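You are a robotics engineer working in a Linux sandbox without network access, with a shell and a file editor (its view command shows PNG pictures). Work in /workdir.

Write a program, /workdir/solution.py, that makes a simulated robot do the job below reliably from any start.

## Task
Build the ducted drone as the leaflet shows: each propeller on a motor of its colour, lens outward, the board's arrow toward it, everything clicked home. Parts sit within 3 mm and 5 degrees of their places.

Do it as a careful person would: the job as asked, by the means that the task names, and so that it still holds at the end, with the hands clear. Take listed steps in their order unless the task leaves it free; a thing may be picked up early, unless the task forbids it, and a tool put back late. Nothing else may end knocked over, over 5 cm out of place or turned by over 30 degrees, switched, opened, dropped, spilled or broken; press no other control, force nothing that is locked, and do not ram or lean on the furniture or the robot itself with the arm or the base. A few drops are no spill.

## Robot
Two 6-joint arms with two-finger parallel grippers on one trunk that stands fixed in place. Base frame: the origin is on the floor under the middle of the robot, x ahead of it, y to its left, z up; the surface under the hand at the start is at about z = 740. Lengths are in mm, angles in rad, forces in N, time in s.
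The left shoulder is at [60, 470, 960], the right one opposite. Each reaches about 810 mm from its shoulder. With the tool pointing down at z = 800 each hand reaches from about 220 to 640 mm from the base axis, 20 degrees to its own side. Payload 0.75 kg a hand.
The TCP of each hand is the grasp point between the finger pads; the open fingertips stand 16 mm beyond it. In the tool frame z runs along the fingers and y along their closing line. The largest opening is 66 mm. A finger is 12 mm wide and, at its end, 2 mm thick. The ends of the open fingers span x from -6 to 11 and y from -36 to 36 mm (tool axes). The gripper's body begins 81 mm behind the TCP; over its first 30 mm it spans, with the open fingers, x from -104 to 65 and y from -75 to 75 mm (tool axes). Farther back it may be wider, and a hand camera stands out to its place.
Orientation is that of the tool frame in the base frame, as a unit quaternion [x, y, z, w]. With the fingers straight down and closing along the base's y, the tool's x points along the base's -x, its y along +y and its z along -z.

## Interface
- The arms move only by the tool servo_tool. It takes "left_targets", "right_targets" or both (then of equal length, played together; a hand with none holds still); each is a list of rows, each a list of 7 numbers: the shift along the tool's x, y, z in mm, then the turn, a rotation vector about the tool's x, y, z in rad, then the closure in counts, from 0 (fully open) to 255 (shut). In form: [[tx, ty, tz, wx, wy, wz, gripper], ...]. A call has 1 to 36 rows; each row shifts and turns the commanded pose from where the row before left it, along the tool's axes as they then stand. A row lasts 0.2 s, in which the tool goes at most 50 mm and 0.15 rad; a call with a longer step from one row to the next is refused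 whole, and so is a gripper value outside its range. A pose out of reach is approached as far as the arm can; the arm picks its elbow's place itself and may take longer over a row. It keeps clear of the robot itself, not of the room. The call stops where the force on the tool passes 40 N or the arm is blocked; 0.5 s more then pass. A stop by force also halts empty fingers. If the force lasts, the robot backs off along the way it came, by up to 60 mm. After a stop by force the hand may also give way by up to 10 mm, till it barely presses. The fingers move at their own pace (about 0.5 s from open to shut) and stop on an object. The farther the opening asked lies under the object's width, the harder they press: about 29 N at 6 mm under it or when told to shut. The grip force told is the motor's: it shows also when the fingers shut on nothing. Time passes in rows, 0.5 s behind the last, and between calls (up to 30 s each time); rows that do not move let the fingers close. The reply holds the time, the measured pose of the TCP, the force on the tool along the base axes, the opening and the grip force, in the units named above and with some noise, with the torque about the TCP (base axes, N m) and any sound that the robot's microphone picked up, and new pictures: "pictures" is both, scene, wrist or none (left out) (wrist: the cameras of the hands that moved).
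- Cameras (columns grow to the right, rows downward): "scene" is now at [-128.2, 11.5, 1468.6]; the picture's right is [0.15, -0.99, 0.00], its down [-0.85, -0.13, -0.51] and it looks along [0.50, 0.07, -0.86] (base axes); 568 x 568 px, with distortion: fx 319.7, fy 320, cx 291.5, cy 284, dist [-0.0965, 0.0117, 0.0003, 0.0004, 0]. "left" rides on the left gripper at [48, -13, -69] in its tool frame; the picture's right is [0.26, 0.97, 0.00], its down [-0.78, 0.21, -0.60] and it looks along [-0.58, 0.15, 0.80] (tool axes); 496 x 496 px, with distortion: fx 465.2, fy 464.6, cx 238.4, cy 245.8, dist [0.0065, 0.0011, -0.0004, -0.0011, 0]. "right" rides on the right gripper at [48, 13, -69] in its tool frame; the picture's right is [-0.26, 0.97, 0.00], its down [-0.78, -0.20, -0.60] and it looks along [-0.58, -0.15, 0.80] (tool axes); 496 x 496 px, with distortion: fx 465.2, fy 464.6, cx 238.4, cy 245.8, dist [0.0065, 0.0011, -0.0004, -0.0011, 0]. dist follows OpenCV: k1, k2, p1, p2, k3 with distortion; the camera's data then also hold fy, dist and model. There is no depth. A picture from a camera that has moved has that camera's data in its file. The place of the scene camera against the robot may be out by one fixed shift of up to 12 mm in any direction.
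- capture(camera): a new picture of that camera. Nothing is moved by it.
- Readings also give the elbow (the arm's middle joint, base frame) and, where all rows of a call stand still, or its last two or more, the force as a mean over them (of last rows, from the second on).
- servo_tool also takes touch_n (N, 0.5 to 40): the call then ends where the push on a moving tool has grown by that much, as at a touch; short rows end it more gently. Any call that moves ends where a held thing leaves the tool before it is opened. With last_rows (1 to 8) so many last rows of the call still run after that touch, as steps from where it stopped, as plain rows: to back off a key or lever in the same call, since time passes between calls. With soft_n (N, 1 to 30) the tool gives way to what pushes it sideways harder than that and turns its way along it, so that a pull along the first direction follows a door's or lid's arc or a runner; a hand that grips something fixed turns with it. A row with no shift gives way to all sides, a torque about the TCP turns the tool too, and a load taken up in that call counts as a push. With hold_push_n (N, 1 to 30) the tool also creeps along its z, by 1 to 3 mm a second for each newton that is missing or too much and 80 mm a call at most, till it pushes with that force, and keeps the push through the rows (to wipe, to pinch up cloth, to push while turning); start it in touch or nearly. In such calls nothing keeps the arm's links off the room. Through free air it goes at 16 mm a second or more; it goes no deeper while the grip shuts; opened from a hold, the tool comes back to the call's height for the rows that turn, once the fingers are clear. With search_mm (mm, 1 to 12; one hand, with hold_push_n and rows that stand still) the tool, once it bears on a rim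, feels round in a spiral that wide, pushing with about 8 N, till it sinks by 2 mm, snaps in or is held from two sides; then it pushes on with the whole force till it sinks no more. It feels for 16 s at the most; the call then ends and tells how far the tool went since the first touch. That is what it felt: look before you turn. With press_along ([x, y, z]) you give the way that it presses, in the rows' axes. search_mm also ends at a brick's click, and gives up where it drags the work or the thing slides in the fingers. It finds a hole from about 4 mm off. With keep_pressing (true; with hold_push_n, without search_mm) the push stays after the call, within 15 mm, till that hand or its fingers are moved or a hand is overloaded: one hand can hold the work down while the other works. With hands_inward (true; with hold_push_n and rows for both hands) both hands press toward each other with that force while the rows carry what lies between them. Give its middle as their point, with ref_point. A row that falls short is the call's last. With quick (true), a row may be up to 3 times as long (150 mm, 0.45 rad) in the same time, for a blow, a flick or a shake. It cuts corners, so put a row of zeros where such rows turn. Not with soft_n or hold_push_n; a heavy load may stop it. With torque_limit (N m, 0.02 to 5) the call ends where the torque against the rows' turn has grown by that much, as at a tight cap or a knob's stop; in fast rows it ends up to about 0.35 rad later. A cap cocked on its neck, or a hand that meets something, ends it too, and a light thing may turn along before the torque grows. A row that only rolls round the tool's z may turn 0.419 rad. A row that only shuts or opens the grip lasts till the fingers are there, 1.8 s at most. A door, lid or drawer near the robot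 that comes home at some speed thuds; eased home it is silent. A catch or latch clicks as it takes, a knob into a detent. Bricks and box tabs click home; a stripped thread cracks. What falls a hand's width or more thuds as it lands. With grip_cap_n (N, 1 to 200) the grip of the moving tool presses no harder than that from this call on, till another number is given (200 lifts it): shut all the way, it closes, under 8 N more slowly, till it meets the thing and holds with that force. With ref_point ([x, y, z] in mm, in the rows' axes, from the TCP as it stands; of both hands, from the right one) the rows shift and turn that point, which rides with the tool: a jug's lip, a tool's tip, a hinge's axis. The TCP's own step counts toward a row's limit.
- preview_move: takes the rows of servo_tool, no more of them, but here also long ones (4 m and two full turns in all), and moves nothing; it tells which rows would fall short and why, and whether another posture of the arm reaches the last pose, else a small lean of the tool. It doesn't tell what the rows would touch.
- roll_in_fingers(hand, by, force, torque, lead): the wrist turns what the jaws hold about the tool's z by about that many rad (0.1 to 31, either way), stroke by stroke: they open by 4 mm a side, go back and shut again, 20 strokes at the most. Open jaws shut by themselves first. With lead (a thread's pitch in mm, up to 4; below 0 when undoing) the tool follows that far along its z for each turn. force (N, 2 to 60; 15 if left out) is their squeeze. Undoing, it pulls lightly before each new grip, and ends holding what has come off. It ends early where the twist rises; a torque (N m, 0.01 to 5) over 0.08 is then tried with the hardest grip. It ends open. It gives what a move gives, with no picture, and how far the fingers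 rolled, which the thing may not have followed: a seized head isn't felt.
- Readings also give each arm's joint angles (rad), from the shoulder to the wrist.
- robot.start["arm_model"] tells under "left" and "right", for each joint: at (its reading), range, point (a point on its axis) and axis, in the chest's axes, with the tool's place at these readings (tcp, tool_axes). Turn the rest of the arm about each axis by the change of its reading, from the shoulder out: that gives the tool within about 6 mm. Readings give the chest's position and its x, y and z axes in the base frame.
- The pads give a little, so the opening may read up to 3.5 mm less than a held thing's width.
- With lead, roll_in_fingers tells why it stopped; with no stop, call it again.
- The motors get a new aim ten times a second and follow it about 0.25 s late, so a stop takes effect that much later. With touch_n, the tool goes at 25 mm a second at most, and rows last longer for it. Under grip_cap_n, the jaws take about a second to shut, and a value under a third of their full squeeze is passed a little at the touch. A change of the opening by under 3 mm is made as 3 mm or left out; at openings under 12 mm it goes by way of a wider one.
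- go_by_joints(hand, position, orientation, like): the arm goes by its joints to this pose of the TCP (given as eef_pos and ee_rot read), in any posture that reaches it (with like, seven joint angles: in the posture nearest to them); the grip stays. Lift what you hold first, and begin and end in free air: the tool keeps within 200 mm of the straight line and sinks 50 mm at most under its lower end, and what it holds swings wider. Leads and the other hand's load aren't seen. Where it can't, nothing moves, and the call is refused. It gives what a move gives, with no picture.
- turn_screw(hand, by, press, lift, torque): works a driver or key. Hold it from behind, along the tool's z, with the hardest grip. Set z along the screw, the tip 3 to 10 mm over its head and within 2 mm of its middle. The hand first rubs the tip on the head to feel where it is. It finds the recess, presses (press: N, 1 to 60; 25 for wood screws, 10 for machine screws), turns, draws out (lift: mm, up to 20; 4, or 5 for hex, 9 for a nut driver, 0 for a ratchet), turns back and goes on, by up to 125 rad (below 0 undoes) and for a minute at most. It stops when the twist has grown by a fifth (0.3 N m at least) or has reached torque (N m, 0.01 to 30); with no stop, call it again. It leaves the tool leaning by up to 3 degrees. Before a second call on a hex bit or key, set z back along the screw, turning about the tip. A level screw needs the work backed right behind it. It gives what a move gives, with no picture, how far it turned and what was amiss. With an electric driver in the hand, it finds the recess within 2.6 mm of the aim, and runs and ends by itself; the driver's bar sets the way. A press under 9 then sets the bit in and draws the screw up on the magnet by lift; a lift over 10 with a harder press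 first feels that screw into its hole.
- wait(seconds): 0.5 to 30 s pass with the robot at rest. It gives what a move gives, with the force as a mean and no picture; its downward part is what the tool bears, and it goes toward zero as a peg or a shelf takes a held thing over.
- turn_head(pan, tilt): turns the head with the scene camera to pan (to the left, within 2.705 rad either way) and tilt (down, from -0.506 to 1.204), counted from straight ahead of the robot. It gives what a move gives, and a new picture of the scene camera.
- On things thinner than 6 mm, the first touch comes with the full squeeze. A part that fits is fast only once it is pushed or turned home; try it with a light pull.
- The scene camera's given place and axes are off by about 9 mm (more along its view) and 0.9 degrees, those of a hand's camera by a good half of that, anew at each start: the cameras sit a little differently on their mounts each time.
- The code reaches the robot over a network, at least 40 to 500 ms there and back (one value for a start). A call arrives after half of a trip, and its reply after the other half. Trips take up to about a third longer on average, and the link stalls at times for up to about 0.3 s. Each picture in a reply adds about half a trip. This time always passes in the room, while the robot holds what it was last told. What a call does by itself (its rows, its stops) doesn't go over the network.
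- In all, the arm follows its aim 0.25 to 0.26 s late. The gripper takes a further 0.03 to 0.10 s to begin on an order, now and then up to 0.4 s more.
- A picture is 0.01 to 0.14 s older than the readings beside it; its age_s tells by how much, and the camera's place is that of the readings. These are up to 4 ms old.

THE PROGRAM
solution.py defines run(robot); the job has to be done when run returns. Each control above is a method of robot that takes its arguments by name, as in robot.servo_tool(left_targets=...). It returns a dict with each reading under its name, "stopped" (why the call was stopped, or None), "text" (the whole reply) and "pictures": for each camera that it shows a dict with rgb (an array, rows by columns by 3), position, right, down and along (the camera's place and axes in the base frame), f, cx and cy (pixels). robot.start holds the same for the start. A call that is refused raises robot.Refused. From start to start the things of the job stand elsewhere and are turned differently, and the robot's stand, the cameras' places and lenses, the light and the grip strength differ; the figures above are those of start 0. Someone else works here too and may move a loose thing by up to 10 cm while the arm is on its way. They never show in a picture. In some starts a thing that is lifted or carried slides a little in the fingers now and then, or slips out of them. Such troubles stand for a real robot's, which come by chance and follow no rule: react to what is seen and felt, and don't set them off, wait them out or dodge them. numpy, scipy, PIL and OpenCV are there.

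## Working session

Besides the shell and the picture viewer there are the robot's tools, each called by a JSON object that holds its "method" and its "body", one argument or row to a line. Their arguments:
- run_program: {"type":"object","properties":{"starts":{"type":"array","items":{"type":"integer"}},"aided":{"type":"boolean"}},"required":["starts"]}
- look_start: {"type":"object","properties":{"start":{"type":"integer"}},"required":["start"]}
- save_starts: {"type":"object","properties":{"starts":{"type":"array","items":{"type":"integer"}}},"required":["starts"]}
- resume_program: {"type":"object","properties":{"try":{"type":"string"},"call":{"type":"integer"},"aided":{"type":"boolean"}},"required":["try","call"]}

Start 0 reads:
time: 0.0
left_eef_pos: [331.2, 126.1, 1029.9]
left_ee_rot: [0.0, 1.0, 0.004, -0.003]
left_ft_force: [-0.2, -0.5, -0.1]
left_wrist_torque: [0.02, 0.0, -0.01]
left_grip_width: 66.0
left_grip_force: 0.0
left_joint angles: [0.902, 0.281, 0.0, 1.297, 0.0, 1.576, 0.902]
left_elbow: [147.1, 360.0, 1232.0]
right_eef_pos: [363.2, -208.1, 1033.6]
right_ee_rot: [-0.001, 1.0, -0.003, -0.004]
right_ft_force: [0.3, 0.5, -0.7]
right_wrist_torque: [-0.01, 0.0, -0.02]
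right_grip_width: 66.0
right_grip_force: 0.1
right_joint angles: [0.712, 0.147, 0.0, 1.473, 0.002, 1.532, 0.709]
right_elbow: [137.9, -403.1, 1248.0]
chest position: [-0.1, -0.0, 960.1]
chest axes: [[1.0, 0.0004, 0.0], [-0.0004, 1.0, 0.0], [0.0, 0.0, 1.0]]
head pan, tilt: [0.147, 1.04]
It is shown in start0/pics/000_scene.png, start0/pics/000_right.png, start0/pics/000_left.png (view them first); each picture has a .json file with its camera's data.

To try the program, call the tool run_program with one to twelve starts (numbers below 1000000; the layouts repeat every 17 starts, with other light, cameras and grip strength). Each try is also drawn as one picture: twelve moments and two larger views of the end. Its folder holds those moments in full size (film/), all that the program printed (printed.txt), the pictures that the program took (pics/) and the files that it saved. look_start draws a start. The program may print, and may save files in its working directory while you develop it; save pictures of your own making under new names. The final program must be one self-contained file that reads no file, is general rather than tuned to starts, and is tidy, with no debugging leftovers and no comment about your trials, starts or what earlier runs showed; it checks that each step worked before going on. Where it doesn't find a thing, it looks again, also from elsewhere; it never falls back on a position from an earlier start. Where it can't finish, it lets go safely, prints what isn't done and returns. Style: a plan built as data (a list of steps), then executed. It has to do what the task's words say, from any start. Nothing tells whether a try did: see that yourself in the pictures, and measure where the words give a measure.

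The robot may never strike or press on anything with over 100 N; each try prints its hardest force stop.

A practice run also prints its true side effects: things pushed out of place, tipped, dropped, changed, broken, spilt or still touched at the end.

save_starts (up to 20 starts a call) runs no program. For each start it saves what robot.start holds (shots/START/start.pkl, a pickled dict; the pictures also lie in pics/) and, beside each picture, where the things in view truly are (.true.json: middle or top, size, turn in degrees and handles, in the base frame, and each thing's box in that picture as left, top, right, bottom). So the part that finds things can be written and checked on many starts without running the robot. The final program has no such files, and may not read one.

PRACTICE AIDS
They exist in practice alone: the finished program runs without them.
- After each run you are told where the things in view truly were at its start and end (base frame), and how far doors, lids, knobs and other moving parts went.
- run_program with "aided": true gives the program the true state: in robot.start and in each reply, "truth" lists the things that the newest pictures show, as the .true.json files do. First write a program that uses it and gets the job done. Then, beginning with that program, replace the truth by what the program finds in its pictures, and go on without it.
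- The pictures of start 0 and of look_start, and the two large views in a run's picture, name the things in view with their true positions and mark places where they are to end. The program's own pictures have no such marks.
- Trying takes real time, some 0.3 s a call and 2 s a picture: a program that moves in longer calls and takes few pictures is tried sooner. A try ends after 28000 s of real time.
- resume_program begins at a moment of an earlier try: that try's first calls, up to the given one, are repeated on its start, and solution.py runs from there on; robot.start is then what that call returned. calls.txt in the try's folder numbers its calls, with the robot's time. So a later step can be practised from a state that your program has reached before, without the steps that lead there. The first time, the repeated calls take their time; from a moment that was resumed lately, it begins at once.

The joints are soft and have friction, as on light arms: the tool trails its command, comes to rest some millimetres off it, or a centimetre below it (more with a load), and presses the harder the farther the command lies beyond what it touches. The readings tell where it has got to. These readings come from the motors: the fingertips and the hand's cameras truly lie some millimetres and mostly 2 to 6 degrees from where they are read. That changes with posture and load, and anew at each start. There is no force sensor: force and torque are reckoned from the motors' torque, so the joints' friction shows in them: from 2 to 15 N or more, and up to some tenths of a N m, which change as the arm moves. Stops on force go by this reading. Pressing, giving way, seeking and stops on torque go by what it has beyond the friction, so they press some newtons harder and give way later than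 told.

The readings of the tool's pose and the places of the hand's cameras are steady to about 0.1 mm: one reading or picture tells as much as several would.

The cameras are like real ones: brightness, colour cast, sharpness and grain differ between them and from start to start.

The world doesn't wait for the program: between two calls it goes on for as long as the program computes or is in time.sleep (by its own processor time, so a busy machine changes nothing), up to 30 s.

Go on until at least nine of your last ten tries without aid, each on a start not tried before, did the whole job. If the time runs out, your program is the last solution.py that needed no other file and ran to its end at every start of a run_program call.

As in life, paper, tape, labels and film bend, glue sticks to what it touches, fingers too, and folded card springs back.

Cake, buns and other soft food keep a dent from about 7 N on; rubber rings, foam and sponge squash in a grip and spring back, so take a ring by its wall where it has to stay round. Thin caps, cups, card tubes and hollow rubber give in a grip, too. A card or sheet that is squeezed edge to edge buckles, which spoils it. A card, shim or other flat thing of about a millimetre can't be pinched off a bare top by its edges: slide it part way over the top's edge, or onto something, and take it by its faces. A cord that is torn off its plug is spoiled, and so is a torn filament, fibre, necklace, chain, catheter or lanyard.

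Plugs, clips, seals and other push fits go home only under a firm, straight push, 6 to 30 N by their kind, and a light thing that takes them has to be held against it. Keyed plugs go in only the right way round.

```bash
cd /workdir; ls -laR . | head -50; nproc; free -g; python3 -c "import cv2, numpy, scipy; print(cv2.__version__, numpy.__version__, scipy.__version__)"; python3 --version
```

```text
.:
total 16
drwxr-xr-x  4 agent agent 4096 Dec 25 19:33 .
drwxr-xr-x 22 root  root  4096 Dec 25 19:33 ..
drwxr-xr-x  2 agent agent 4096 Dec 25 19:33 pics
drwxr-xr-x  3 agent agent 4096 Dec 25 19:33 start0

./pics:
total 8
drwxr-xr-x 2 agent agent 4096 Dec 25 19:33 .
drwxr-xr-x 4 agent agent 4096 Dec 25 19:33 ..

./start0:
total 12
drwxr-xr-x 3 agent agent 4096 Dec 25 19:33 .
drwxr-xr-x 4 agent agent 4096 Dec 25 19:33 ..
drwxr-xr-x 2 agent agent 4096 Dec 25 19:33 pics

./start0/pics:
total 1172
drwxr-xr-x 2 agent agent   4096 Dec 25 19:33 .
drwxr-xr-x 3 agent agent   4096 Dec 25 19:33 ..
-rw-r--r-- 1 agent agent    275 Jan  1  1970 000_left.json
-rw-r--r-- 1 agent agent 412884 Jan  1  1970 000_left.png
-rw-r--r-- 1 agent agent    277 Jan  1  1970 000_right.json
-rw-r--r-- 1 agent agent 305597 Jan  1  1970 000_right.png
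-rw-r--r-- 1 agent agent    271 Jan  1  1970 000_scene.json
-rw-r--r-- 1 agent agent 454709 Jan  1  1970 000_scene.png
2
               total        used        free      shared  buff/cache   available
Mem:               3           0           3           0           0           3
Swap:              0           0           0
4.12.0 2.3.5 1.16.1
Python 3.13.15
```

View /workdir/start0/pics/000_scene.png

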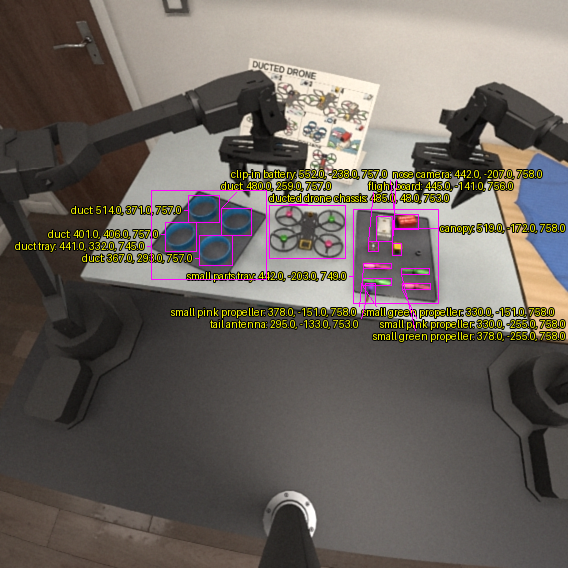

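View /workdir/start0/pics/000_right.png

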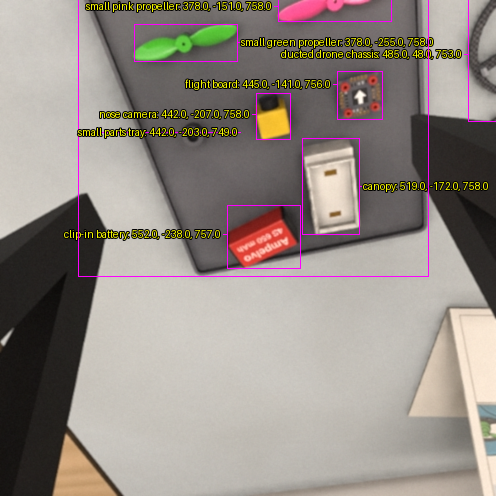

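View /workdir/start0/pics/000_left.png

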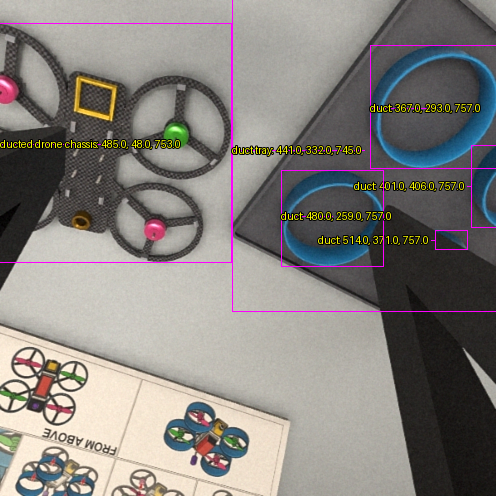

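{"method": "save_starts", "body": {
  "starts": [0,1,2,3,4,5,6,7,8,9,10,11,12,13,14,15,16]
}}

```text
shots/0: start.pkl, pics/000_scene.true.json, pics/000_right.true.json, pics/000_left.true.json
shots/1: start.pkl, pics/000_scene.true.json, pics/000_right.true.json, pics/000_left.true.json
shots/2: start.pkl, pics/000_scene.true.json, pics/000_right.true.json, pics/000_left.true.json
shots/3: start.pkl, pics/000_scene.true.json, pics/000_right.true.json, pics/000_left.true.json
shots/4: start.pkl, pics/000_scene.true.json, pics/000_right.true.json, pics/000_left.true.json
shots/5: start.pkl, pics/000_scene.true.json, pics/000_right.true.json, pics/000_left.true.json
shots/6: start.pkl, pics/000_scene.true.json, pics/000_right.true.json, pics/000_left.true.json
shots/7: start.pkl, pics/000_scene.true.json, pics/000_right.true.json, pics/000_left.true.json
shots/8: start.pkl, pics/000_scene.true.json, pics/000_right.true.json, pics/000_left.true.json
shots/9: start.pkl, pics/000_scene.true.json, pics/000_right.true.json, pics/000_left.true.json
shots/10: start.pkl, pics/000_scene.true.json, pics/000_right.true.json, pics/000_left.true.json
shots/11: start.pkl, pics/000_scene.true.json, pics/000_right.true.json, pics/000_left.true.json
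shots/12: start.pkl, pics/000_scene.true.json, pics/000_right.true.json, pics/000_left.true.json
shots/13: start.pkl, pics/000_scene.true.json, pics/000_right.true.json, pics/000_left.true.json
shots/14: start.pkl, pics/000_scene.true.json, pics/000_right.true.json, pics/000_left.true.json
shots/15: start.pkl, pics/000_scene.true.json, pics/000_right.true.json, pics/000_left.true.json
shots/16: start.pkl, pics/000_scene.true.json, pics/000_right.true.json, pics/000_left.true.json
```

```bash
cd /workdir; cat start0/pics/*.json; ls -R shots | head -40
```

```text
{"position": [284.8, 111.7, 1099.8], "right": [-0.2577, 0.9662, 0.0097], "down": [0.7786, 0.2016, 0.5943], "along": [0.5722, 0.1607, -0.8042], "f": 465.2, "cx": 238.4, "cy": 245.8, "fy": 464.6, "dist": [0.0065, 0.0011, -0.0004, -0.0011, 0], "model": "radial", "age_s": 0.037}{"position": [316.4, -194.8, 1103.8], "right": [0.2525, 0.9676, -0.008], "down": [0.7805, -0.1987, 0.5926], "along": [0.5718, -0.1559, -0.8054], "f": 465.2, "cx": 238.4, "cy": 245.8, "fy": 464.6, "dist": [0.0065, 0.0011, -0.0004, -0.0011, 0], "model": "radial", "age_s": 0.023}{"position": [-128.2, 11.5, 1468.6], "right": [0.1457, -0.9893, 0.0], "down": [-0.8537, -0.1257, -0.5054], "along": [0.5, 0.0736, -0.8629], "f": 319.7, "cx": 291.5, "cy": 284.0, "fy": 320.0, "dist": [-0.0965, 0.0117, 0.0003, 0.0004, 0], "model": "radial", "age_s": 0.026}shots:
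0
1
10
11
12
13
14
15
16
2
3
4
5
6
7
8
9

shots/0:
pics
start.pkl

shots/0/pics:
000_left.json
000_left.png
000_left.true.json
000_right.json
000_right.png
000_right.true.json
000_scene.json
000_scene.png
000_scene.true.json

shots/1:
pics
start.pkl

shots/1/pics:
000_left.json
```

```bash
cd /workdir; cat shots/0/pics/000_scene.true.json; echo; python3 -c "
import pickle
d=pickle.load(open('shots/0/start.pkl','rb'))
for k,v in d.items():
    if k=='pictures':
        for c,p in v.items(): print(c,{a:(b if a!='rgb' else b.shape) for a,b in p.items()})
    else: print(k,repr(v))
"
```

```text
{"time_s": 0.0, "things": [{"name": "ducted drone chassis", "centre": [485.0, 48.0, 753.0], "size": [213.0, 180.0, 26.0], "yaw": -91.0, "tilt": 0, "foot_top_z": [740.0, 766.0], "box": [269, 205, 345, 258]}, {"name": "flight board", "centre": [445.0, -141.0, 756.0], "size": [29.0, 29.0, 7.0], "yaw": -90.0, "tilt": 0, "foot_top_z": [753.0, 760.0], "box": [368, 241, 378, 251]}, {"name": "duct", "centre": [401.0, 406.0, 757.0], "size": [86.0, 86.0, 24.0], "yaw": -107.0, "tilt": 0, "foot_top_z": [745.0, 769.0], "box": [165, 222, 196, 251]}, {"name": "small green propeller", "centre": [330.0, -151.0, 758.0], "size": [75.0, 13.0, 9.0], "yaw": -90.0, "tilt": 0, "foot_top_z": [753.0, 762.0], "box": [362, 278, 391, 285]}, {"name": "duct", "centre": [514.0, 371.0, 757.0], "size": [86.0, 86.0, 24.0], "yaw": -107.0, "tilt": 0, "foot_top_z": [745.0, 769.0], "box": [188, 195, 219, 222]}, {"name": "small pink propeller", "centre": [378.0, -151.0, 758.0], "size": [75.0, 13.0, 9.0], "yaw": -90.0, "tilt": 0, "foot_top_z": [753.0, 762.0], "box": [363, 263, 391, 268]}, {"name": "duct", "centre": [367.0, 293.0, 757.0], "size": [86.0, 86.0, 24.0], "yaw": -107.0, "tilt": 0, "foot_top_z": [745.0, 769.0], "box":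 [199, 235, 232, 265]}, {"name": "small pink propeller", "centre": [330.0, -255.0, 758.0], "size": [75.0, 13.0, 9.0], "yaw": -90.0, "tilt": 0, "foot_top_z": [753.0, 762.0], "box": [402, 283, 430, 289]}, {"name": "duct", "centre": [480.0, 259.0, 757.0], "size": [86.0, 86.0, 24.0], "yaw": -107.0, "tilt": 0, "foot_top_z": [745.0, 769.0], "box": [221, 208, 251, 235]}, {"name": "small green propeller", "centre": [378.0, -255.0, 758.0], "size": [75.0, 13.0, 9.0], "yaw": -90.0, "tilt": 0, "foot_top_z": [753.0, 762.0], "box": [401, 268, 429, 274]}, {"name": "nose camera", "centre": [442.0, -207.0, 758.0], "size": [22.0, 28.0, 26.0], "yaw": -90.0, "tilt": 0, "foot_top_z": [745.0, 771.0], "box": [392, 243, 401, 255]}, {"name": "tail antenna", "centre": [295.0, -133.0, 753.0], "size": [16.0, 16.0, 55.0], "yaw": 77.0, "tilt": 90, "foot_top_z": [744.0, 763.0], "box": [365, 283, 375, 303]}, {"name": "canopy", "centre": [519.0, -172.0, 758.0], "size": [38.0, 76.0, 26.0], "yaw": 88.0, "tilt": 0, "foot_top_z": [745.0, 771.0], "box": [376, 216, 392, 241]}, {"name": "clip-in battery", "centre": [552.0, -238.0, 757.0], "size": [30.0, 58.0, 24.0], "yaw": -164.0, "tilt": 0, "foot_top_z": [745.0, 769.0], "box": [394, 214, 418, 229]}, {"name": "small parts tray", "centre": [442.0, -203.0, 749.0], "size": [220.0, 290.0, 18.0], "yaw": -90.0, "tilt": 0, "foot_top_z": [740.0, 758.0], "box": [353, 209, 438, 303]}, {"name": "duct tray", "centre": [441.0, 332.0, 745.0], "size": [250.0, 250.0, 11.0], "yaw": -107.0, "tilt": 0, "foot_top_z": [740.0, 751.0], "box": [151, 190, 266, 279]}]}
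stopped None
text 'time: 0.0\nleft_eef_pos: [331.2, 126.1, 1029.9]\nleft_ee_rot: [0.0, 1.0, 0.004, -0.003]\nleft_ft_force: [-0.2, -0.5, -0.1]\nleft_wrist_torque: [0.02, 0.0, -0.01]\nleft_grip_width: 66.0\nleft_grip_force: 0.0\nleft_joint angles: [0.902, 0.281, 0.0, 1.297, 0.0, 1.576, 0.902]\nleft_elbow: [147.1, 360.0, 1232.0]\nright_eef_pos: [363.2, -208.1, 1033.6]\nright_ee_rot: [-0.001, 1.0, -0.003, -0.004]\nright_ft_force: [0.3, 0.5, -0.7]\nright_wrist_torque: [-0.01, 0.0, -0.02]\nright_grip_width: 66.0\nright_grip_force: 0.1\nright_joint angles: [0.712, 0.147, 0.0, 1.473, 0.002, 1.532, 0.709]\nright_elbow: [137.9, -403.1, 1248.0]\nchest position: [-0.1, -0.0, 960.1]\nchest axes: [[1.0, 0.0004, 0.0], [-0.0004, 1.0, 0.0], [0.0, 0.0, 1.0]]\nhead pan, tilt: [0.147, 1.04]'
time 0.0
left_eef_pos [331.2, 126.1, 1029.9]
left_ee_rot [0.0, 1.0, 0.004, -0.003]
left_ft_force [-0.2, -0.5, -0.1]
left_wrist_torque [0.02, 0.0, -0.01]
left_grip_width 66.0
left_grip_force 0.0
left_joint angles [0.902, 0.281, 0.0, 1.297, 0.0, 1.576, 0.902]
left_elbow [147.1, 360.0, 1232.0]
right_eef_pos [363.2, -208.1, 1033.6]
right_ee_rot [-0.001, 1.0, -0.003, -0.004]
right_ft_force [0.3, 0.5, -0.7]
right_wrist_torque [-0.01, 0.0, -0.02]
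right_grip_width 66.0
right_grip_force 0.1
right_joint angles [0.712, 0.147, 0.0, 1.473, 0.002, 1.532, 0.709]
right_elbow [137.9, -403.1, 1248.0]
chest position [-0.1, -0.0, 960.1]
chest axes [[1.0, 0.0004, 0.0], [-0.0004, 1.0, 0.0], [0.0, 0.0, 1.0]]
head pan, tilt [0.147, 1.04]
scene {'position': array([-128.2,   11.5, 1468.6]), 'right': array([ 0.1457, -0.9893,  0.    ]), 'down': array([-0.8537, -0.1257, -0.5054]), 'along': array([ 0.5   ,  0.0736, -0.8629]), 'f': 319.7, 'cx': 291.5, 'cy': 284.0, 'fy': 320.0, 'dist': array([-0.0965,  0.0117,  0.0003,  0.0004,  0.    ]), 'model': 'radial', 'age_s': 0.026, 'rgb': (568, 568, 3)}
right {'position': array([ 316.4, -194.8, 1103.8]), 'right': array([ 0.2525,  0.9676, -0.008 ]), 'down': array([ 0.7805, -0.1987,  0.5926]), 'along': array([ 0.5718, -0.1559, -0.8054]), 'f': 465.2, 'cx': 238.4, 'cy': 245.8, 'fy': 464.6, 'dist': array([ 0.0065,  0.0011, -0.0004, -0.0011,  0.    ]), 'model': 'radial', 'age_s': 0.023, 'rgb': (496, 496, 3)}
left {'position': array([ 284.8,  111.7, 1099.8]), 'right': array([-0.2577,  0.9662,  0.0097]), 'down': array([0.7786, 0.2016, 0.5943]), 'along': array([ 0.5722,  0.1607, -0.8042]), 'f': 465.2, 'cx': 238.4, 'cy': 245.8, 'fy': 464.6, 'dist': array([ 0.0065,  0.0011, -0.0004, -0.0011,  0.    ]), 'model': 'radial', 'age_s': 0.037, 'rgb': (496, 496, 3)}
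arm_model {'left': {'at': [0.90303, 0.28117, 0.0, 1.29626, 0.00017, 1.57568, 0.90216], 'range': [[-3.05433, 3.05433], [-1.81514, 1.22173], [0.0, 0.0], [0.03491, 3.10669], [-3.05433, 3.05433], [-1.8326, 2.19911], [-3.05433, 3.05433]], 'point': [[60.0, 470.0, -48.0], [60.0, 470.0, 0.0], [60.0, 470.0, 0.0], [147.0, 359.7, 271.7], [270.8, 202.6, 270.3], [332.7, 124.1, 269.7], [332.0, 125.1, 164.9]], 'axis': [[0.0, 0.0, -1.0], [0.7852, 0.6192, 0.0], [0.0, 0.0, 0.0], [0.7852, 0.6192, 0.0], [-0.6192, 0.7852, 0.0067], [0.7852, 0.6192, -0.0001], [0.0073, -0.009, 0.9999]], 'slides': [False, False, False, False, False, False, False], 'tcp': [331.4, 125.9, 69.9], 'tool_axes': [[-1.0, 0.0001, 0.0065], [0.0002, 1.0, 0.009], [-0.0065, 0.009, -0.9999]]}, 'right': {'at': [0.71209, 0.14696, 0.0, 1.47306, 0.00122, 1.53222, 0.70913], 'range': [[-3.05433, 3.05433], [-1.81514, 1.22173], [0.0, 0.0], [0.03491, 3.10669], [-3.05433, 3.05433], [-1.8326, 2.19911], [-3.05433, 3.05433]], 'point': [[60.0, -470.0, -48.1], [60.0, -470.0, 0.0], [60.0, -470.0, 0.0], [137.8, -402.8, 288.1], [289.0, -272.3, 278.2], [364.6, -207.0, 273.3], [363.7, -207.6, 168.6]], 'axis': [[0.0, 0.0, 1.0], [-0.6535, 0.757, 0.0], [0.0, 0.0, 0.0], [-0.6535, 0.757, 0.0], [0.7561, 0.6527, -0.0491], [-0.6534, 0.757, 0.0012], [-0.0087, -0.0059, -0.9999]], 'slides': [False, False, False, False, False, False, False], 'tcp': [363.0, -208.2, 73.6], 'tool_axes': [[-1.0, -0.0021, 0.0079], [-0.0021, 1.0, -0.0059], [-0.0079, -0.0059, -1.0]]}}
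```

```bash
cd /workdir; mkdir -p v; python3 -c "
import cv2, numpy as np
ims=[cv2.imread(f'shots/{i}/pics/000_scene.png') for i in range(17)]
print([i.shape for i in ims])
ims=[cv2.resize(i,(568,568))[20:380] for i in ims]+[np.zeros((360,568,3),np.uint8)]
cv2.imwrite('v/a.png',np.vstack([np.hstack(ims[r*3:r*3+3]) for r in range(3)]))
cv2.imwrite('v/b.png',np.vstack([np.hstack(ims[r*3:r*3+3]) for r in range(3,6)]))
"
```

```text
[(568, 568, 3), (568, 568, 3), (568, 568, 3), (568, 568, 3), (568, 568, 3), (568, 568, 3), (568, 568, 3), (568, 568, 3), (568, 568, 3), (568, 568, 3), (568, 568, 3), (568, 568, 3), (568, 568, 3), (568, 568, 3), (568, 568, 3), (568, 568, 3), (568, 568, 3)]
```

View /workdir/v/a.png

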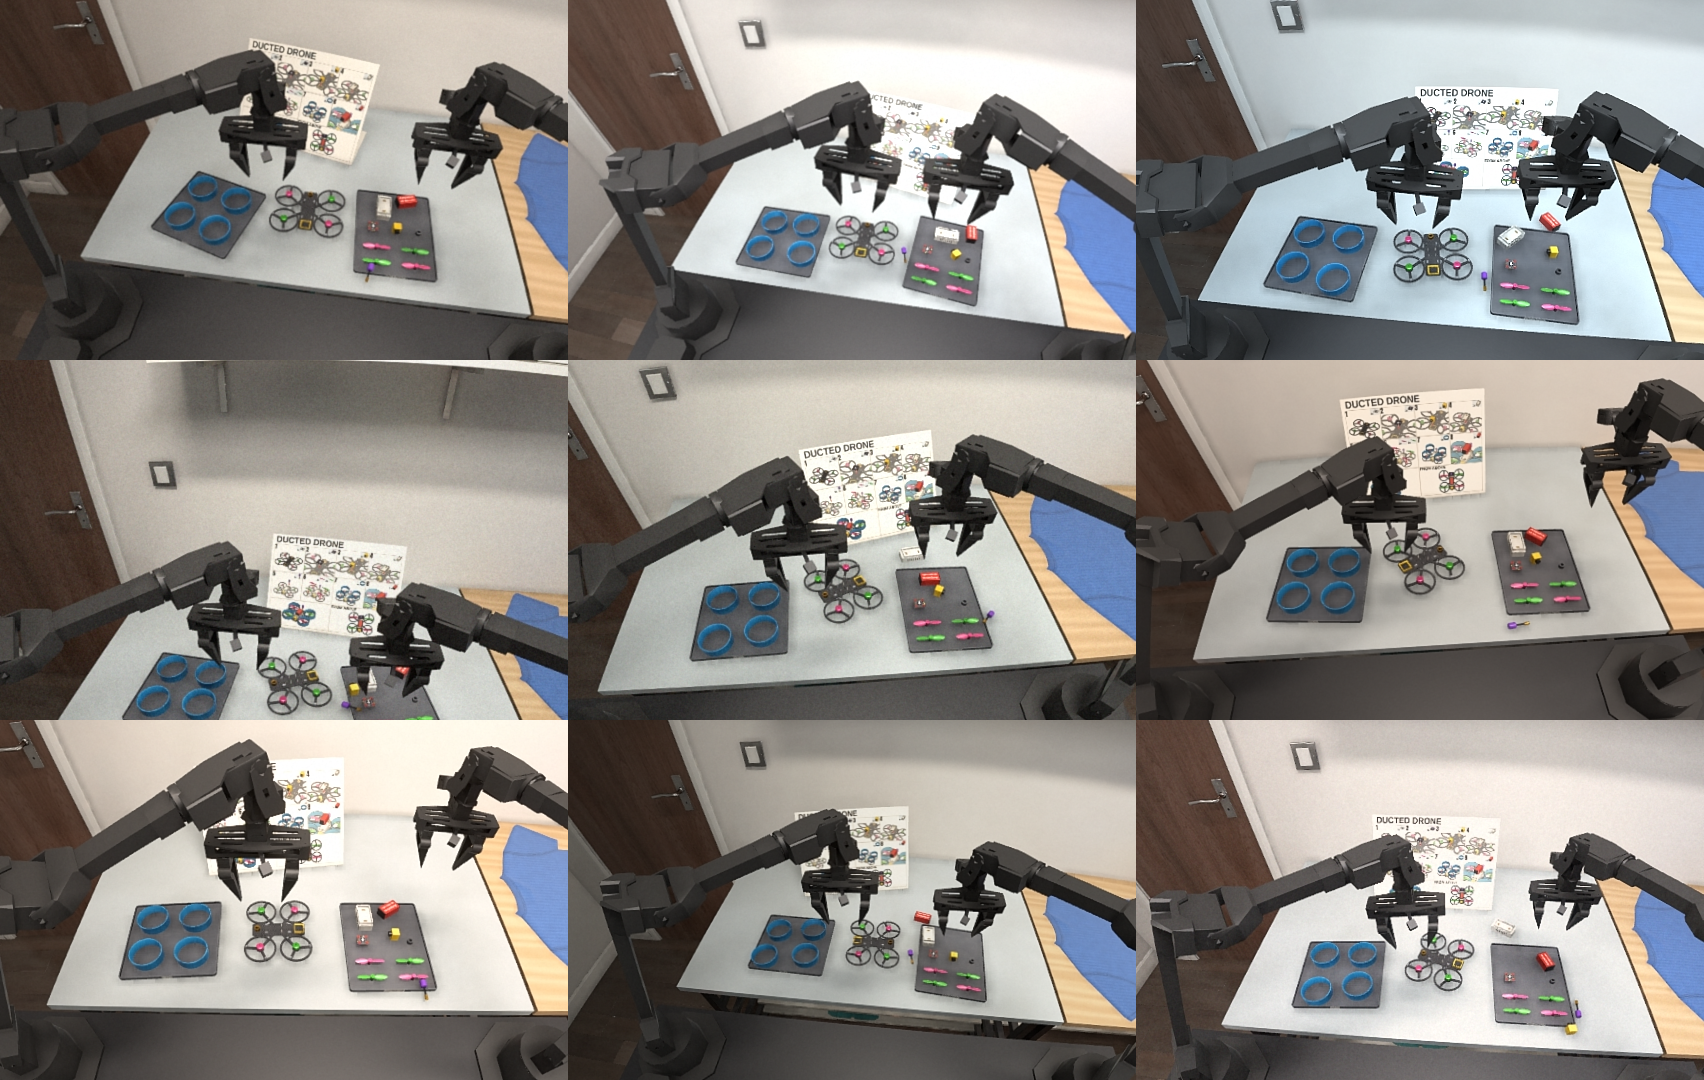

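View /workdir/v/b.png

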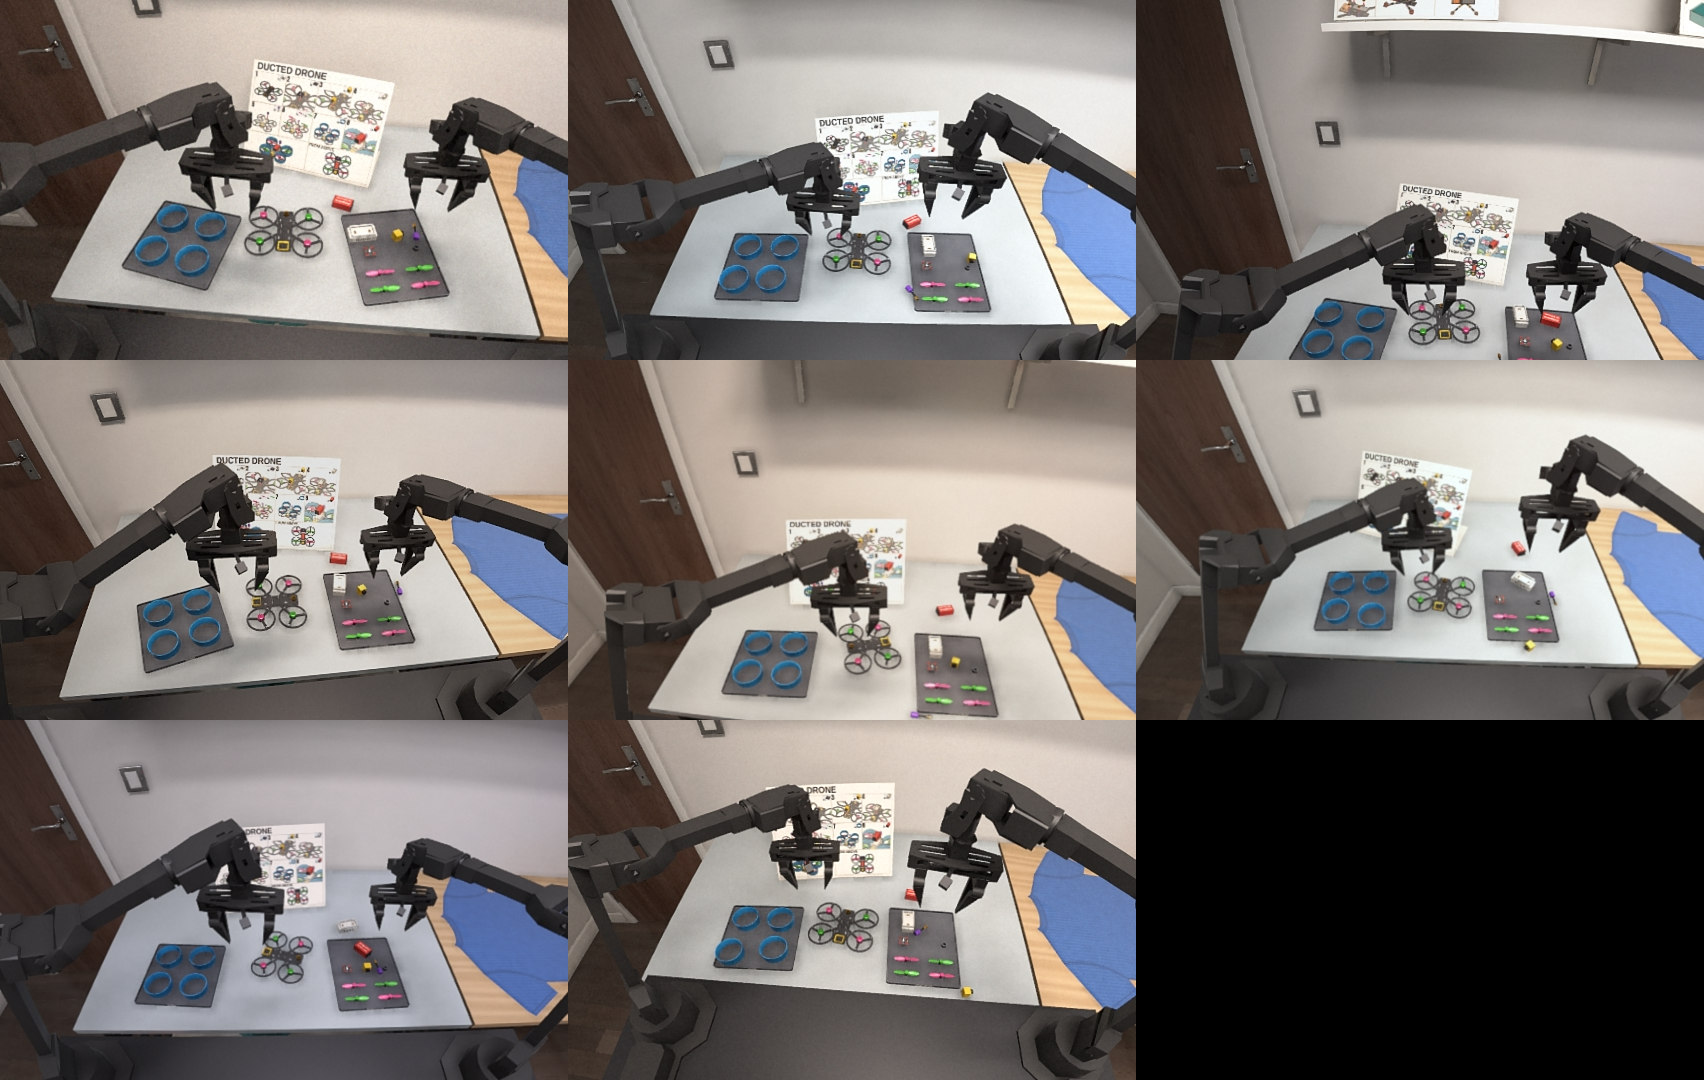

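```bash
cd /workdir; python3 -c "
import json
for i in range(17):
    t=json.load(open(f'shots/{i}/pics/000_scene.true.json'))['things']
    print('---',i, len(t))
    print('; '.join('%s %d,%d,%d y%d%s'%(x['name'].replace('small ','').replace('propeller','p').replace('ducted drone ',''),*x['centre'],x['yaw'],' t%d'%x['tilt'] if x['tilt'] else '') for x in sorted(t,key=lambda x:x['name']) if x['name']!='duct'))
"
```

```text
--- 0 16
canopy 519,-172,758 y88; clip-in battery 552,-238,757 y-164; duct tray 441,332,745 y-107; chassis 485,48,753 y-91; flight board 445,-141,756 y-90; nose camera 442,-207,758 y-90; green p 330,-151,758 y-90; green p 378,-255,758 y-90; parts tray 442,-203,749 y-90; pink p 378,-151,758 y-90; pink p 330,-255,758 y-90; tail antenna 295,-133,753 y77 t90
--- 1 16
canopy 481,-162,758 y-6; clip-in battery 499,-244,757 y88; duct tray 392,363,745 y-92; chassis 432,104,753 y-92; flight board 416,-102,756 y-98; nose camera 410,-188,758 y128; green p 300,-95,758 y-98; green p 333,-205,758 y-98; parts tray 403,-163,749 y-98; pink p 347,-102,758 y-98; pink p 285,-198,758 y-98; tail antenna 388,-32,748 y101 t90
--- 2 16
canopy 498,-164,758 y-135; clip-in battery 571,-285,752 y-55; duct tray 392,355,745 y-95; chassis 426,55,753 y-81; flight board 403,-160,756 y-93; nose camera 454,-275,758 y-175; green p 287,-164,758 y-93; green p 330,-270,758 y-93; parts tray 396,-221,749 y-93; pink p 335,-166,758 y-93; pink p 282,-268,758 y-93; tail antenna 348,-90,748 y-87 t90
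--- 3 16
canopy 566,-155,758 y-79; clip-in battery 612,-266,757 y-125; duct tray 489,347,745 y-95; chassis 553,49,753 y21; flight board 485,-157,756 y-79; nose camera 527,-118,758 y107; green p 373,-187,758 y-79; green p 439,-281,758 y-79; parts tray 493,-218,749 y-79; pink p 420,-179,758 y-79; pink p 392,-290,758 y-79; tail antenna 469,-111,754 y51 t102
--- 4 16
canopy 641,-245,753 y-173; clip-in battery 529,-275,757 y-1; duct tray 437,257,745 y-89; chassis 519,-21,753 y26; flight board 441,-230,756 y-91; nose camera 478,-295,758 y-31; green p 325,-238,758 y-91; green p 372,-343,758 y-91; parts tray 437,-291,749 y-91; pink p 373,-239,758 y-91; pink p 324,-342,758 y-91; tail antenna 382,-411,752 y-72 t99
--- 5 16
canopy 538,-303,758 y-91; clip-in battery 562,-366,757 y139; duct tray 449,247,745 y-95; chassis 510,-33,753 y-153; flight board 458,-287,756 y-91; nose camera 476,-346,758 y-79; green p 342,-295,758 y-91; green p 389,-400,758 y-91; parts tray 453,-349,749 y-91; pink p 390,-296,758 y-91; pink p 341,-399,758 y-91; tail antenna 278,-259,748 y-174 t90
--- 6 15
canopy 518,-201,758 y-88; clip-in battery 548,-273,757 y35; chassis 479,36,753 y2; flight board 437,-189,756 y-88; nose camera 457,-274,758 y180; green p 322,-202,758 y-88; green p 373,-305,758 y-88; parts tray 435,-251,749 y-88; pink p 370,-201,758 y-88; pink p 325,-306,758 y-88; tail antenna 289,-329,753 y-179 t90
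--- 7 16
canopy 574,-150,758 y90; clip-in battery 671,-134,752 y-15; duct tray 505,312,745 y-92; chassis 537,36,753 y180; flight board 496,-164,756 y-95; nose camera 486,-230,758 y-95; green p 380,-164,758 y-95; green p 418,-272,758 y-95; parts tray 487,-226,749 y-95; pink p 427,-168,758 y-95; pink p 370,-268,758 y-95; tail antenna 482,-92,748 y-81 t90
--- 8 16
canopy 666,-198,753 y151; clip-in battery 522,-317,757 y-68; duct tray 443,303,745 y-86; chassis 516,8,753 y-17; flight board 454,-200,756 y-90; nose camera 295,-353,754 y99 t5; green p 338,-210,758 y-90; green p 386,-314,758 y-90; parts tray 450,-262,749 y-90; pink p 386,-210,758 y-90; pink p 338,-314,758 y-90; tail antenna 363,-388,748 y-94 t90
--- 9 16
canopy 500,-132,758 y12; clip-in battery 612,-80,752 y-17; duct tray 440,351,745 y-101; chassis 502,79,753 y-88; flight board 441,-151,756 y-78; nose camera 501,-230,758 y27; green p 330,-184,758 y-78; green p 398,-276,758 y-78; parts tray 450,-212,749 y-78; pink p 377,-174,758 y-78; pink p 351,-286,758 y-78; tail antenna 523,-281,753 y1 t90
--- 10 16
canopy 484,-214,758 y-90; clip-in battery 590,-171,752 y32; duct tray 401,302,745 y-90; chassis 467,13,753 y-93; flight board 404,-200,756 y-90; nose camera 432,-345,758 y-105; green p 288,-210,758 y-90; green p 336,-314,758 y-90; parts tray 400,-262,749 y-90; pink p 336,-210,758 y-90; pink p 288,-314,758 y-90; tail antenna 309,-148,752 y-4 t99
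--- 11 16
canopy 599,-211,758 y91; clip-in battery 588,-303,757 y-19; duct tray 488,310,745 y-96; chassis 568,27,753 y-82; flight board 500,-213,756 y-92; nose camera 495,-300,758 y125; green p 384,-219,758 y-92; green p 429,-324,758 y-92; parts tray 494,-274,749 y-92; pink p 432,-220,758 y-92; pink p 381,-323,758 y-92; tail antenna 429,-139,748 y-83 t90
--- 12 16
canopy 537,-245,758 y77; clip-in battery 660,-268,752 y-15; duct tray 440,241,745 y-75; chassis 499,-38,753 y180; flight board 454,-250,756 y-90; nose camera 502,-310,758 y-69; green p 338,-260,758 y-90; green p 386,-364,758 y-90; parts tray 450,-312,749 y-90; pink p 386,-260,758 y-90; pink p 338,-364,758 y-90; tail antenna 512,-437,748 y-97 t90
--- 13 16
canopy 534,-164,758 y-90; clip-in battery 713,-215,752 y16; duct tray 440,338,745 y-87; chassis 532,47,753 y16; flight board 454,-150,756 y-90; nose camera 468,-219,758 y-110; green p 338,-160,758 y-90; green p 386,-264,758 y-90; parts tray 450,-212,749 y-90; pink p 386,-160,758 y-90; pink p 338,-264,758 y-90; tail antenna 293,-111,748 y175 t90
--- 14 16
canopy 541,-290,758 y-37; clip-in battery 711,-299,752 y111; duct tray 448,272,745 y-87; chassis 481,-9,753 y-99; flight board 454,-200,756 y-90; nose camera 282,-270,753 y-144; green p 338,-210,758 y-90; green p 386,-314,758 y-90; parts tray 450,-262,749 y-90; pink p 386,-210,758 y-90; pink p 338,-314,758 y-90; tail antenna 474,-387,748 y-111 t90
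--- 15 15
canopy 651,-228,753 y-167; clip-in battery 528,-263,757 y129; chassis 516,13,753 y163; flight board 445,-198,756 y-88; nose camera 444,-264,758 y-88; green p 330,-213,758 y-88; green p 382,-315,758 y-88; parts tray 444,-260,749 y-88; pink p 378,-211,758 y-88; pink p 334,-317,758 y-88; tail antenna 454,-302,753 y11 t90
--- 16 16
canopy 484,-114,758 y-90; clip-in battery 609,-136,752 y-8; duct tray 393,358,745 y-88; chassis 455,94,753 y-98; flight board 404,-100,756 y-90; nose camera 241,-288,753 y7; green p 288,-110,758 y-90; green p 336,-214,758 y-90; parts tray 400,-162,749 y-90; pink p 336,-110,758 y-90; pink p 288,-214,758 y-90; tail antenna 455,-158,753 y-47 t90
```

```bash
cd /workdir; cat > cam.py <<'EOF'
import numpy as np, cv2, json
def load(path):
    c=json.load(open(path.replace('.png','.json')))
    c['rgb']=cv2.imread(path)[:,:,::-1].copy()
    return c
def K(c): return np.array([[c['f'],0,c['cx']],[0,c['fy'],c['cy']],[0,0,1.]])
def ray(c,uv):
    p=cv2.undistortPoints(np.array(uv,float).reshape(-1,1,2),K(c),np.array(c['dist'],float)).reshape(-1,2)
    R=np.array([c['right'],c['down'],c['along']]).T
    return (R@np.c_[p,np.ones(len(p))].T).T
def onz(c,uv,z):
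    d=ray(c,uv); o=np.array(c['position'])
    return o+d*((z-o[2])/d[:,2:3])
EOF
python3 -c "
from cam import *
c=load('shots/9/pics/000_scene.png')
print(onz(c,[[248,185],[370,208]],740))
c=load('shots/0/pics/000_scene.png')
print(onz(c,[[275,168],[354,185]],740))
c=load('shots/0/pics/000_left.png')
print(onz(c,[[0,325],[290,420]],740))
im=cv2.imread('shots/9/pics/000_scene.png')[70:220,235:405]
cv2.imwrite('v/a.png',cv2.resize(im,None,fx=6,fy=6,interpolation=cv2.INTER_CUBIC))
"
```

```text
[[ 804.68035756  237.40368488  740.        ]
 [ 728.06698132 -162.20556064  740.        ]]
[[739.04055854 196.11631773 740.        ]
 [695.60918564 -74.2449051  740.        ]]
[[709.71411449 -39.92282248 740.        ]
 [802.73043834 324.68533065 740.        ]]
```

View /workdir/v/a.png

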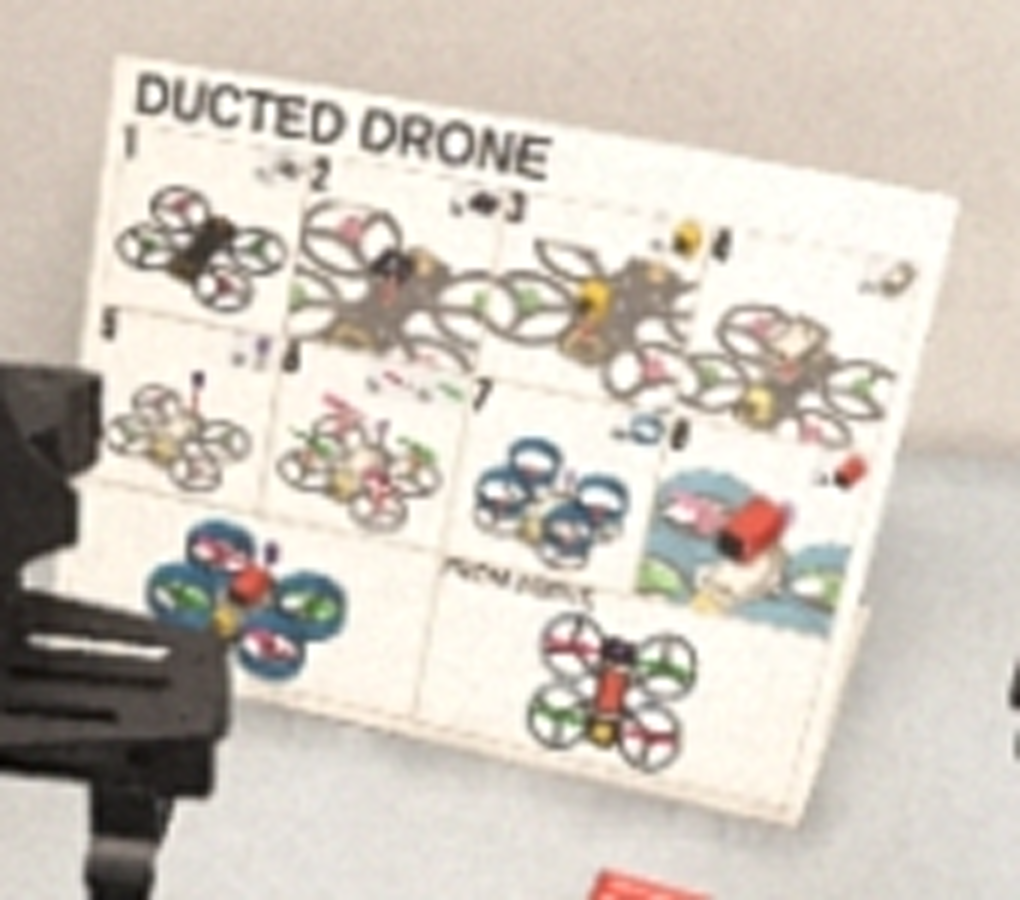

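{"method": "look_start", "body": {
  "start": 9
}}

```text
time: 0.0
left_eef_pos: [320.9, 149.6, 1030.7]
left_ee_rot: [0.001, 1.0, 0.004, -0.004]
left_ft_force: [-0.1, -0.5, -0.2]
left_wrist_torque: [-0.01, 0.0, 0.03]
left_grip_width: 66.0
left_grip_force: 0.0
left_joint angles: [0.887, 0.192, 0.0, 1.421, 0.002, 1.541, 0.885]
left_elbow: [132.9, 380.1, 1243.0]
right_eef_pos: [402.5, -236.2, 984.6]
right_ee_rot: [-0.001, 1.0, -0.003, -0.005]
right_ft_force: [0.0, -0.5, -0.5]
right_wrist_torque: [-0.03, 0.02, 0.01]
right_grip_width: 66.0
right_grip_force: 0.1
right_joint angles: [0.599, 0.216, 0.0, 1.543, 0.0, 1.395, 0.597]
right_elbow: [161.0, -401.0, 1240.1]
chest position: [0.0, -0.2, 960.1]
chest axes: [[1.0, 0.0, 0.0], [0.0, 1.0, 0.0], [0.0, 0.0, 1.0]]
head pan, tilt: [0.091, 0.942]
pictures: runs/002_start9/pics/000_scene.png, runs/002_start9/pics/000_right.png, runs/002_start9/pics/000_left.png
```

```bash
cd /workdir; cat > base.py <<'EOF'
import numpy as np, cv2, pickle, time
from scipy.spatial.transform import Rotation as Rot
np.set_printoptions(precision=2, suppress=True, linewidth=160)

def down(yaw_deg, pitch_deg=0.0):
    """tool down, camera looking toward heading yaw; pitch>0 swings the fingers toward the heading"""
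    return Rot.from_euler('z', yaw_deg, degrees=True) * Rot.from_euler('y', 180 - pitch_deg, degrees=True)

class Arm:
    def __init__(s, robot, side):
        s.r, s.side = robot, side
        s.take(robot.start)
        s.cp, s.cR = s.p.copy(), s.R
        s.g = 0
    def take(s, rep):
        s.rep = rep
        s.p = np.array(rep[s.side + '_eef_pos']); s.R = Rot.from_quat(rep[s.side + '_ee_rot'])
        s.F = np.array(rep[s.side + '_ft_force'])
    def rows(s, p, R, step=30, turn=0.14, g=None):
        if g is not None: s.g = g
        rv = (s.cR.inv() * R).as_rotvec()
        n = int(max(1, np.ceil(np.linalg.norm(p - s.cp) / step), np.ceil(np.linalg.norm(rv) / turn)))
        d = (p - s.cp) / n; out = []; Rc = s.cR
        for i in range(n):
            out.append([*map(float, Rc.inv().apply(d)), *map(float, rv / n), s.g]); Rc = Rc * Rot.from_rotvec(rv / n)
        s.cp, s.cR = np.array(p, float), R
        return out
    def go(s, p, R=None, pictures='none', step=30, g=None, still=0, **kw):
        rows = s.rows(np.array(p, float), s.cR if R is None else R, step, g=g) + [[0] * 6 + [s.g]] * still
        while rows:
            rep = s.r.servo_tool(**{s.side + '_targets': rows[:36]}, pictures=pictures if len(rows) <= 36 else 'none', **kw)
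            rows = rows[36:]
        s.take(rep)
        print(s.side, 't', rep['time'], 'cmd', s.cp, 'err', s.p - s.cp, 'rot', np.degrees((s.R * s.cR.inv()).as_rotvec()), 'F', s.F, 'w', rep[s.side + '_grip_width'], rep['stopped'])
        return rep
EOF
cat base.py > solution.py; cat >> solution.py <<'EOF'

def run(robot):
    print([a for a in dir(robot) if not a.startswith('_')])
    L, R = Arm(robot, 'left'), Arm(robot, 'right')
    R.go([400, -330, 1000])
    rep = L.go([480, 150, 950], down(-25, 35), 'wrist')
    print(rep['text'])
    L.go([600, 170, 940], down(-25, 35), 'wrist')
    L.go([680, 170, 950], down(-25, 35), 'wrist')
    L.go([660, 80, 950], down(-25, 35), 'wrist')
    L.go([640, 0, 950], down(-25, 35), 'wrist')
    L.go([620, 0, 880], down(-25, 35), 'wrist')
    L.go([640, 80, 880], down(-25, 35), 'wrist')
    L.go([660, 160, 880], down(-25, 35), 'wrist')
    L.go([640, 100, 820], down(-25, 25), 'wrist')
    L.go([460, 79, 900], down(0, 0), 'wrist')
    L.go([460, 79, 830], down(0, 0), 'wrist')
    L.go([500, 79, 800], down(0, 0), 'wrist')
    L.go([540, 79, 800], down(0, 0), 'wrist')
    L.go([520, 79, 860], down(0, -35), 'wrist')
    L.go([400, 350, 860], down(0, 0), 'wrist')
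    L.go([390, 300, 810], down(0, 0), 'wrist')
    L.go([350, 300, 950], down(0, 0), 'both')
    R.go([441, -151, 850], down(0, 0), 'wrist')
    R.go([441, -151, 800], down(0, 0), 'wrist')
    R.go([500, -132, 805], down(0, 0), 'wrist')
    R.go([500, -230, 805], down(0, 0), 'wrist')
    R.go([520, -280, 805], down(0, 0), 'wrist')
    R.go([600, -80, 805], down(0, 0), 'wrist')
    R.go([370, -174, 800], down(0, 0), 'wrist')
    R.go([370, -174, 800], down(0, 0), 'wrist', g=255, still=3)
    R.go([370, -174, 800], down(0, 0), 'wrist', g=128, still=3)
    rep = robot.capture(camera='right'); print(rep.keys(), rep['text'])
EOF
```

```text
(no output)
```

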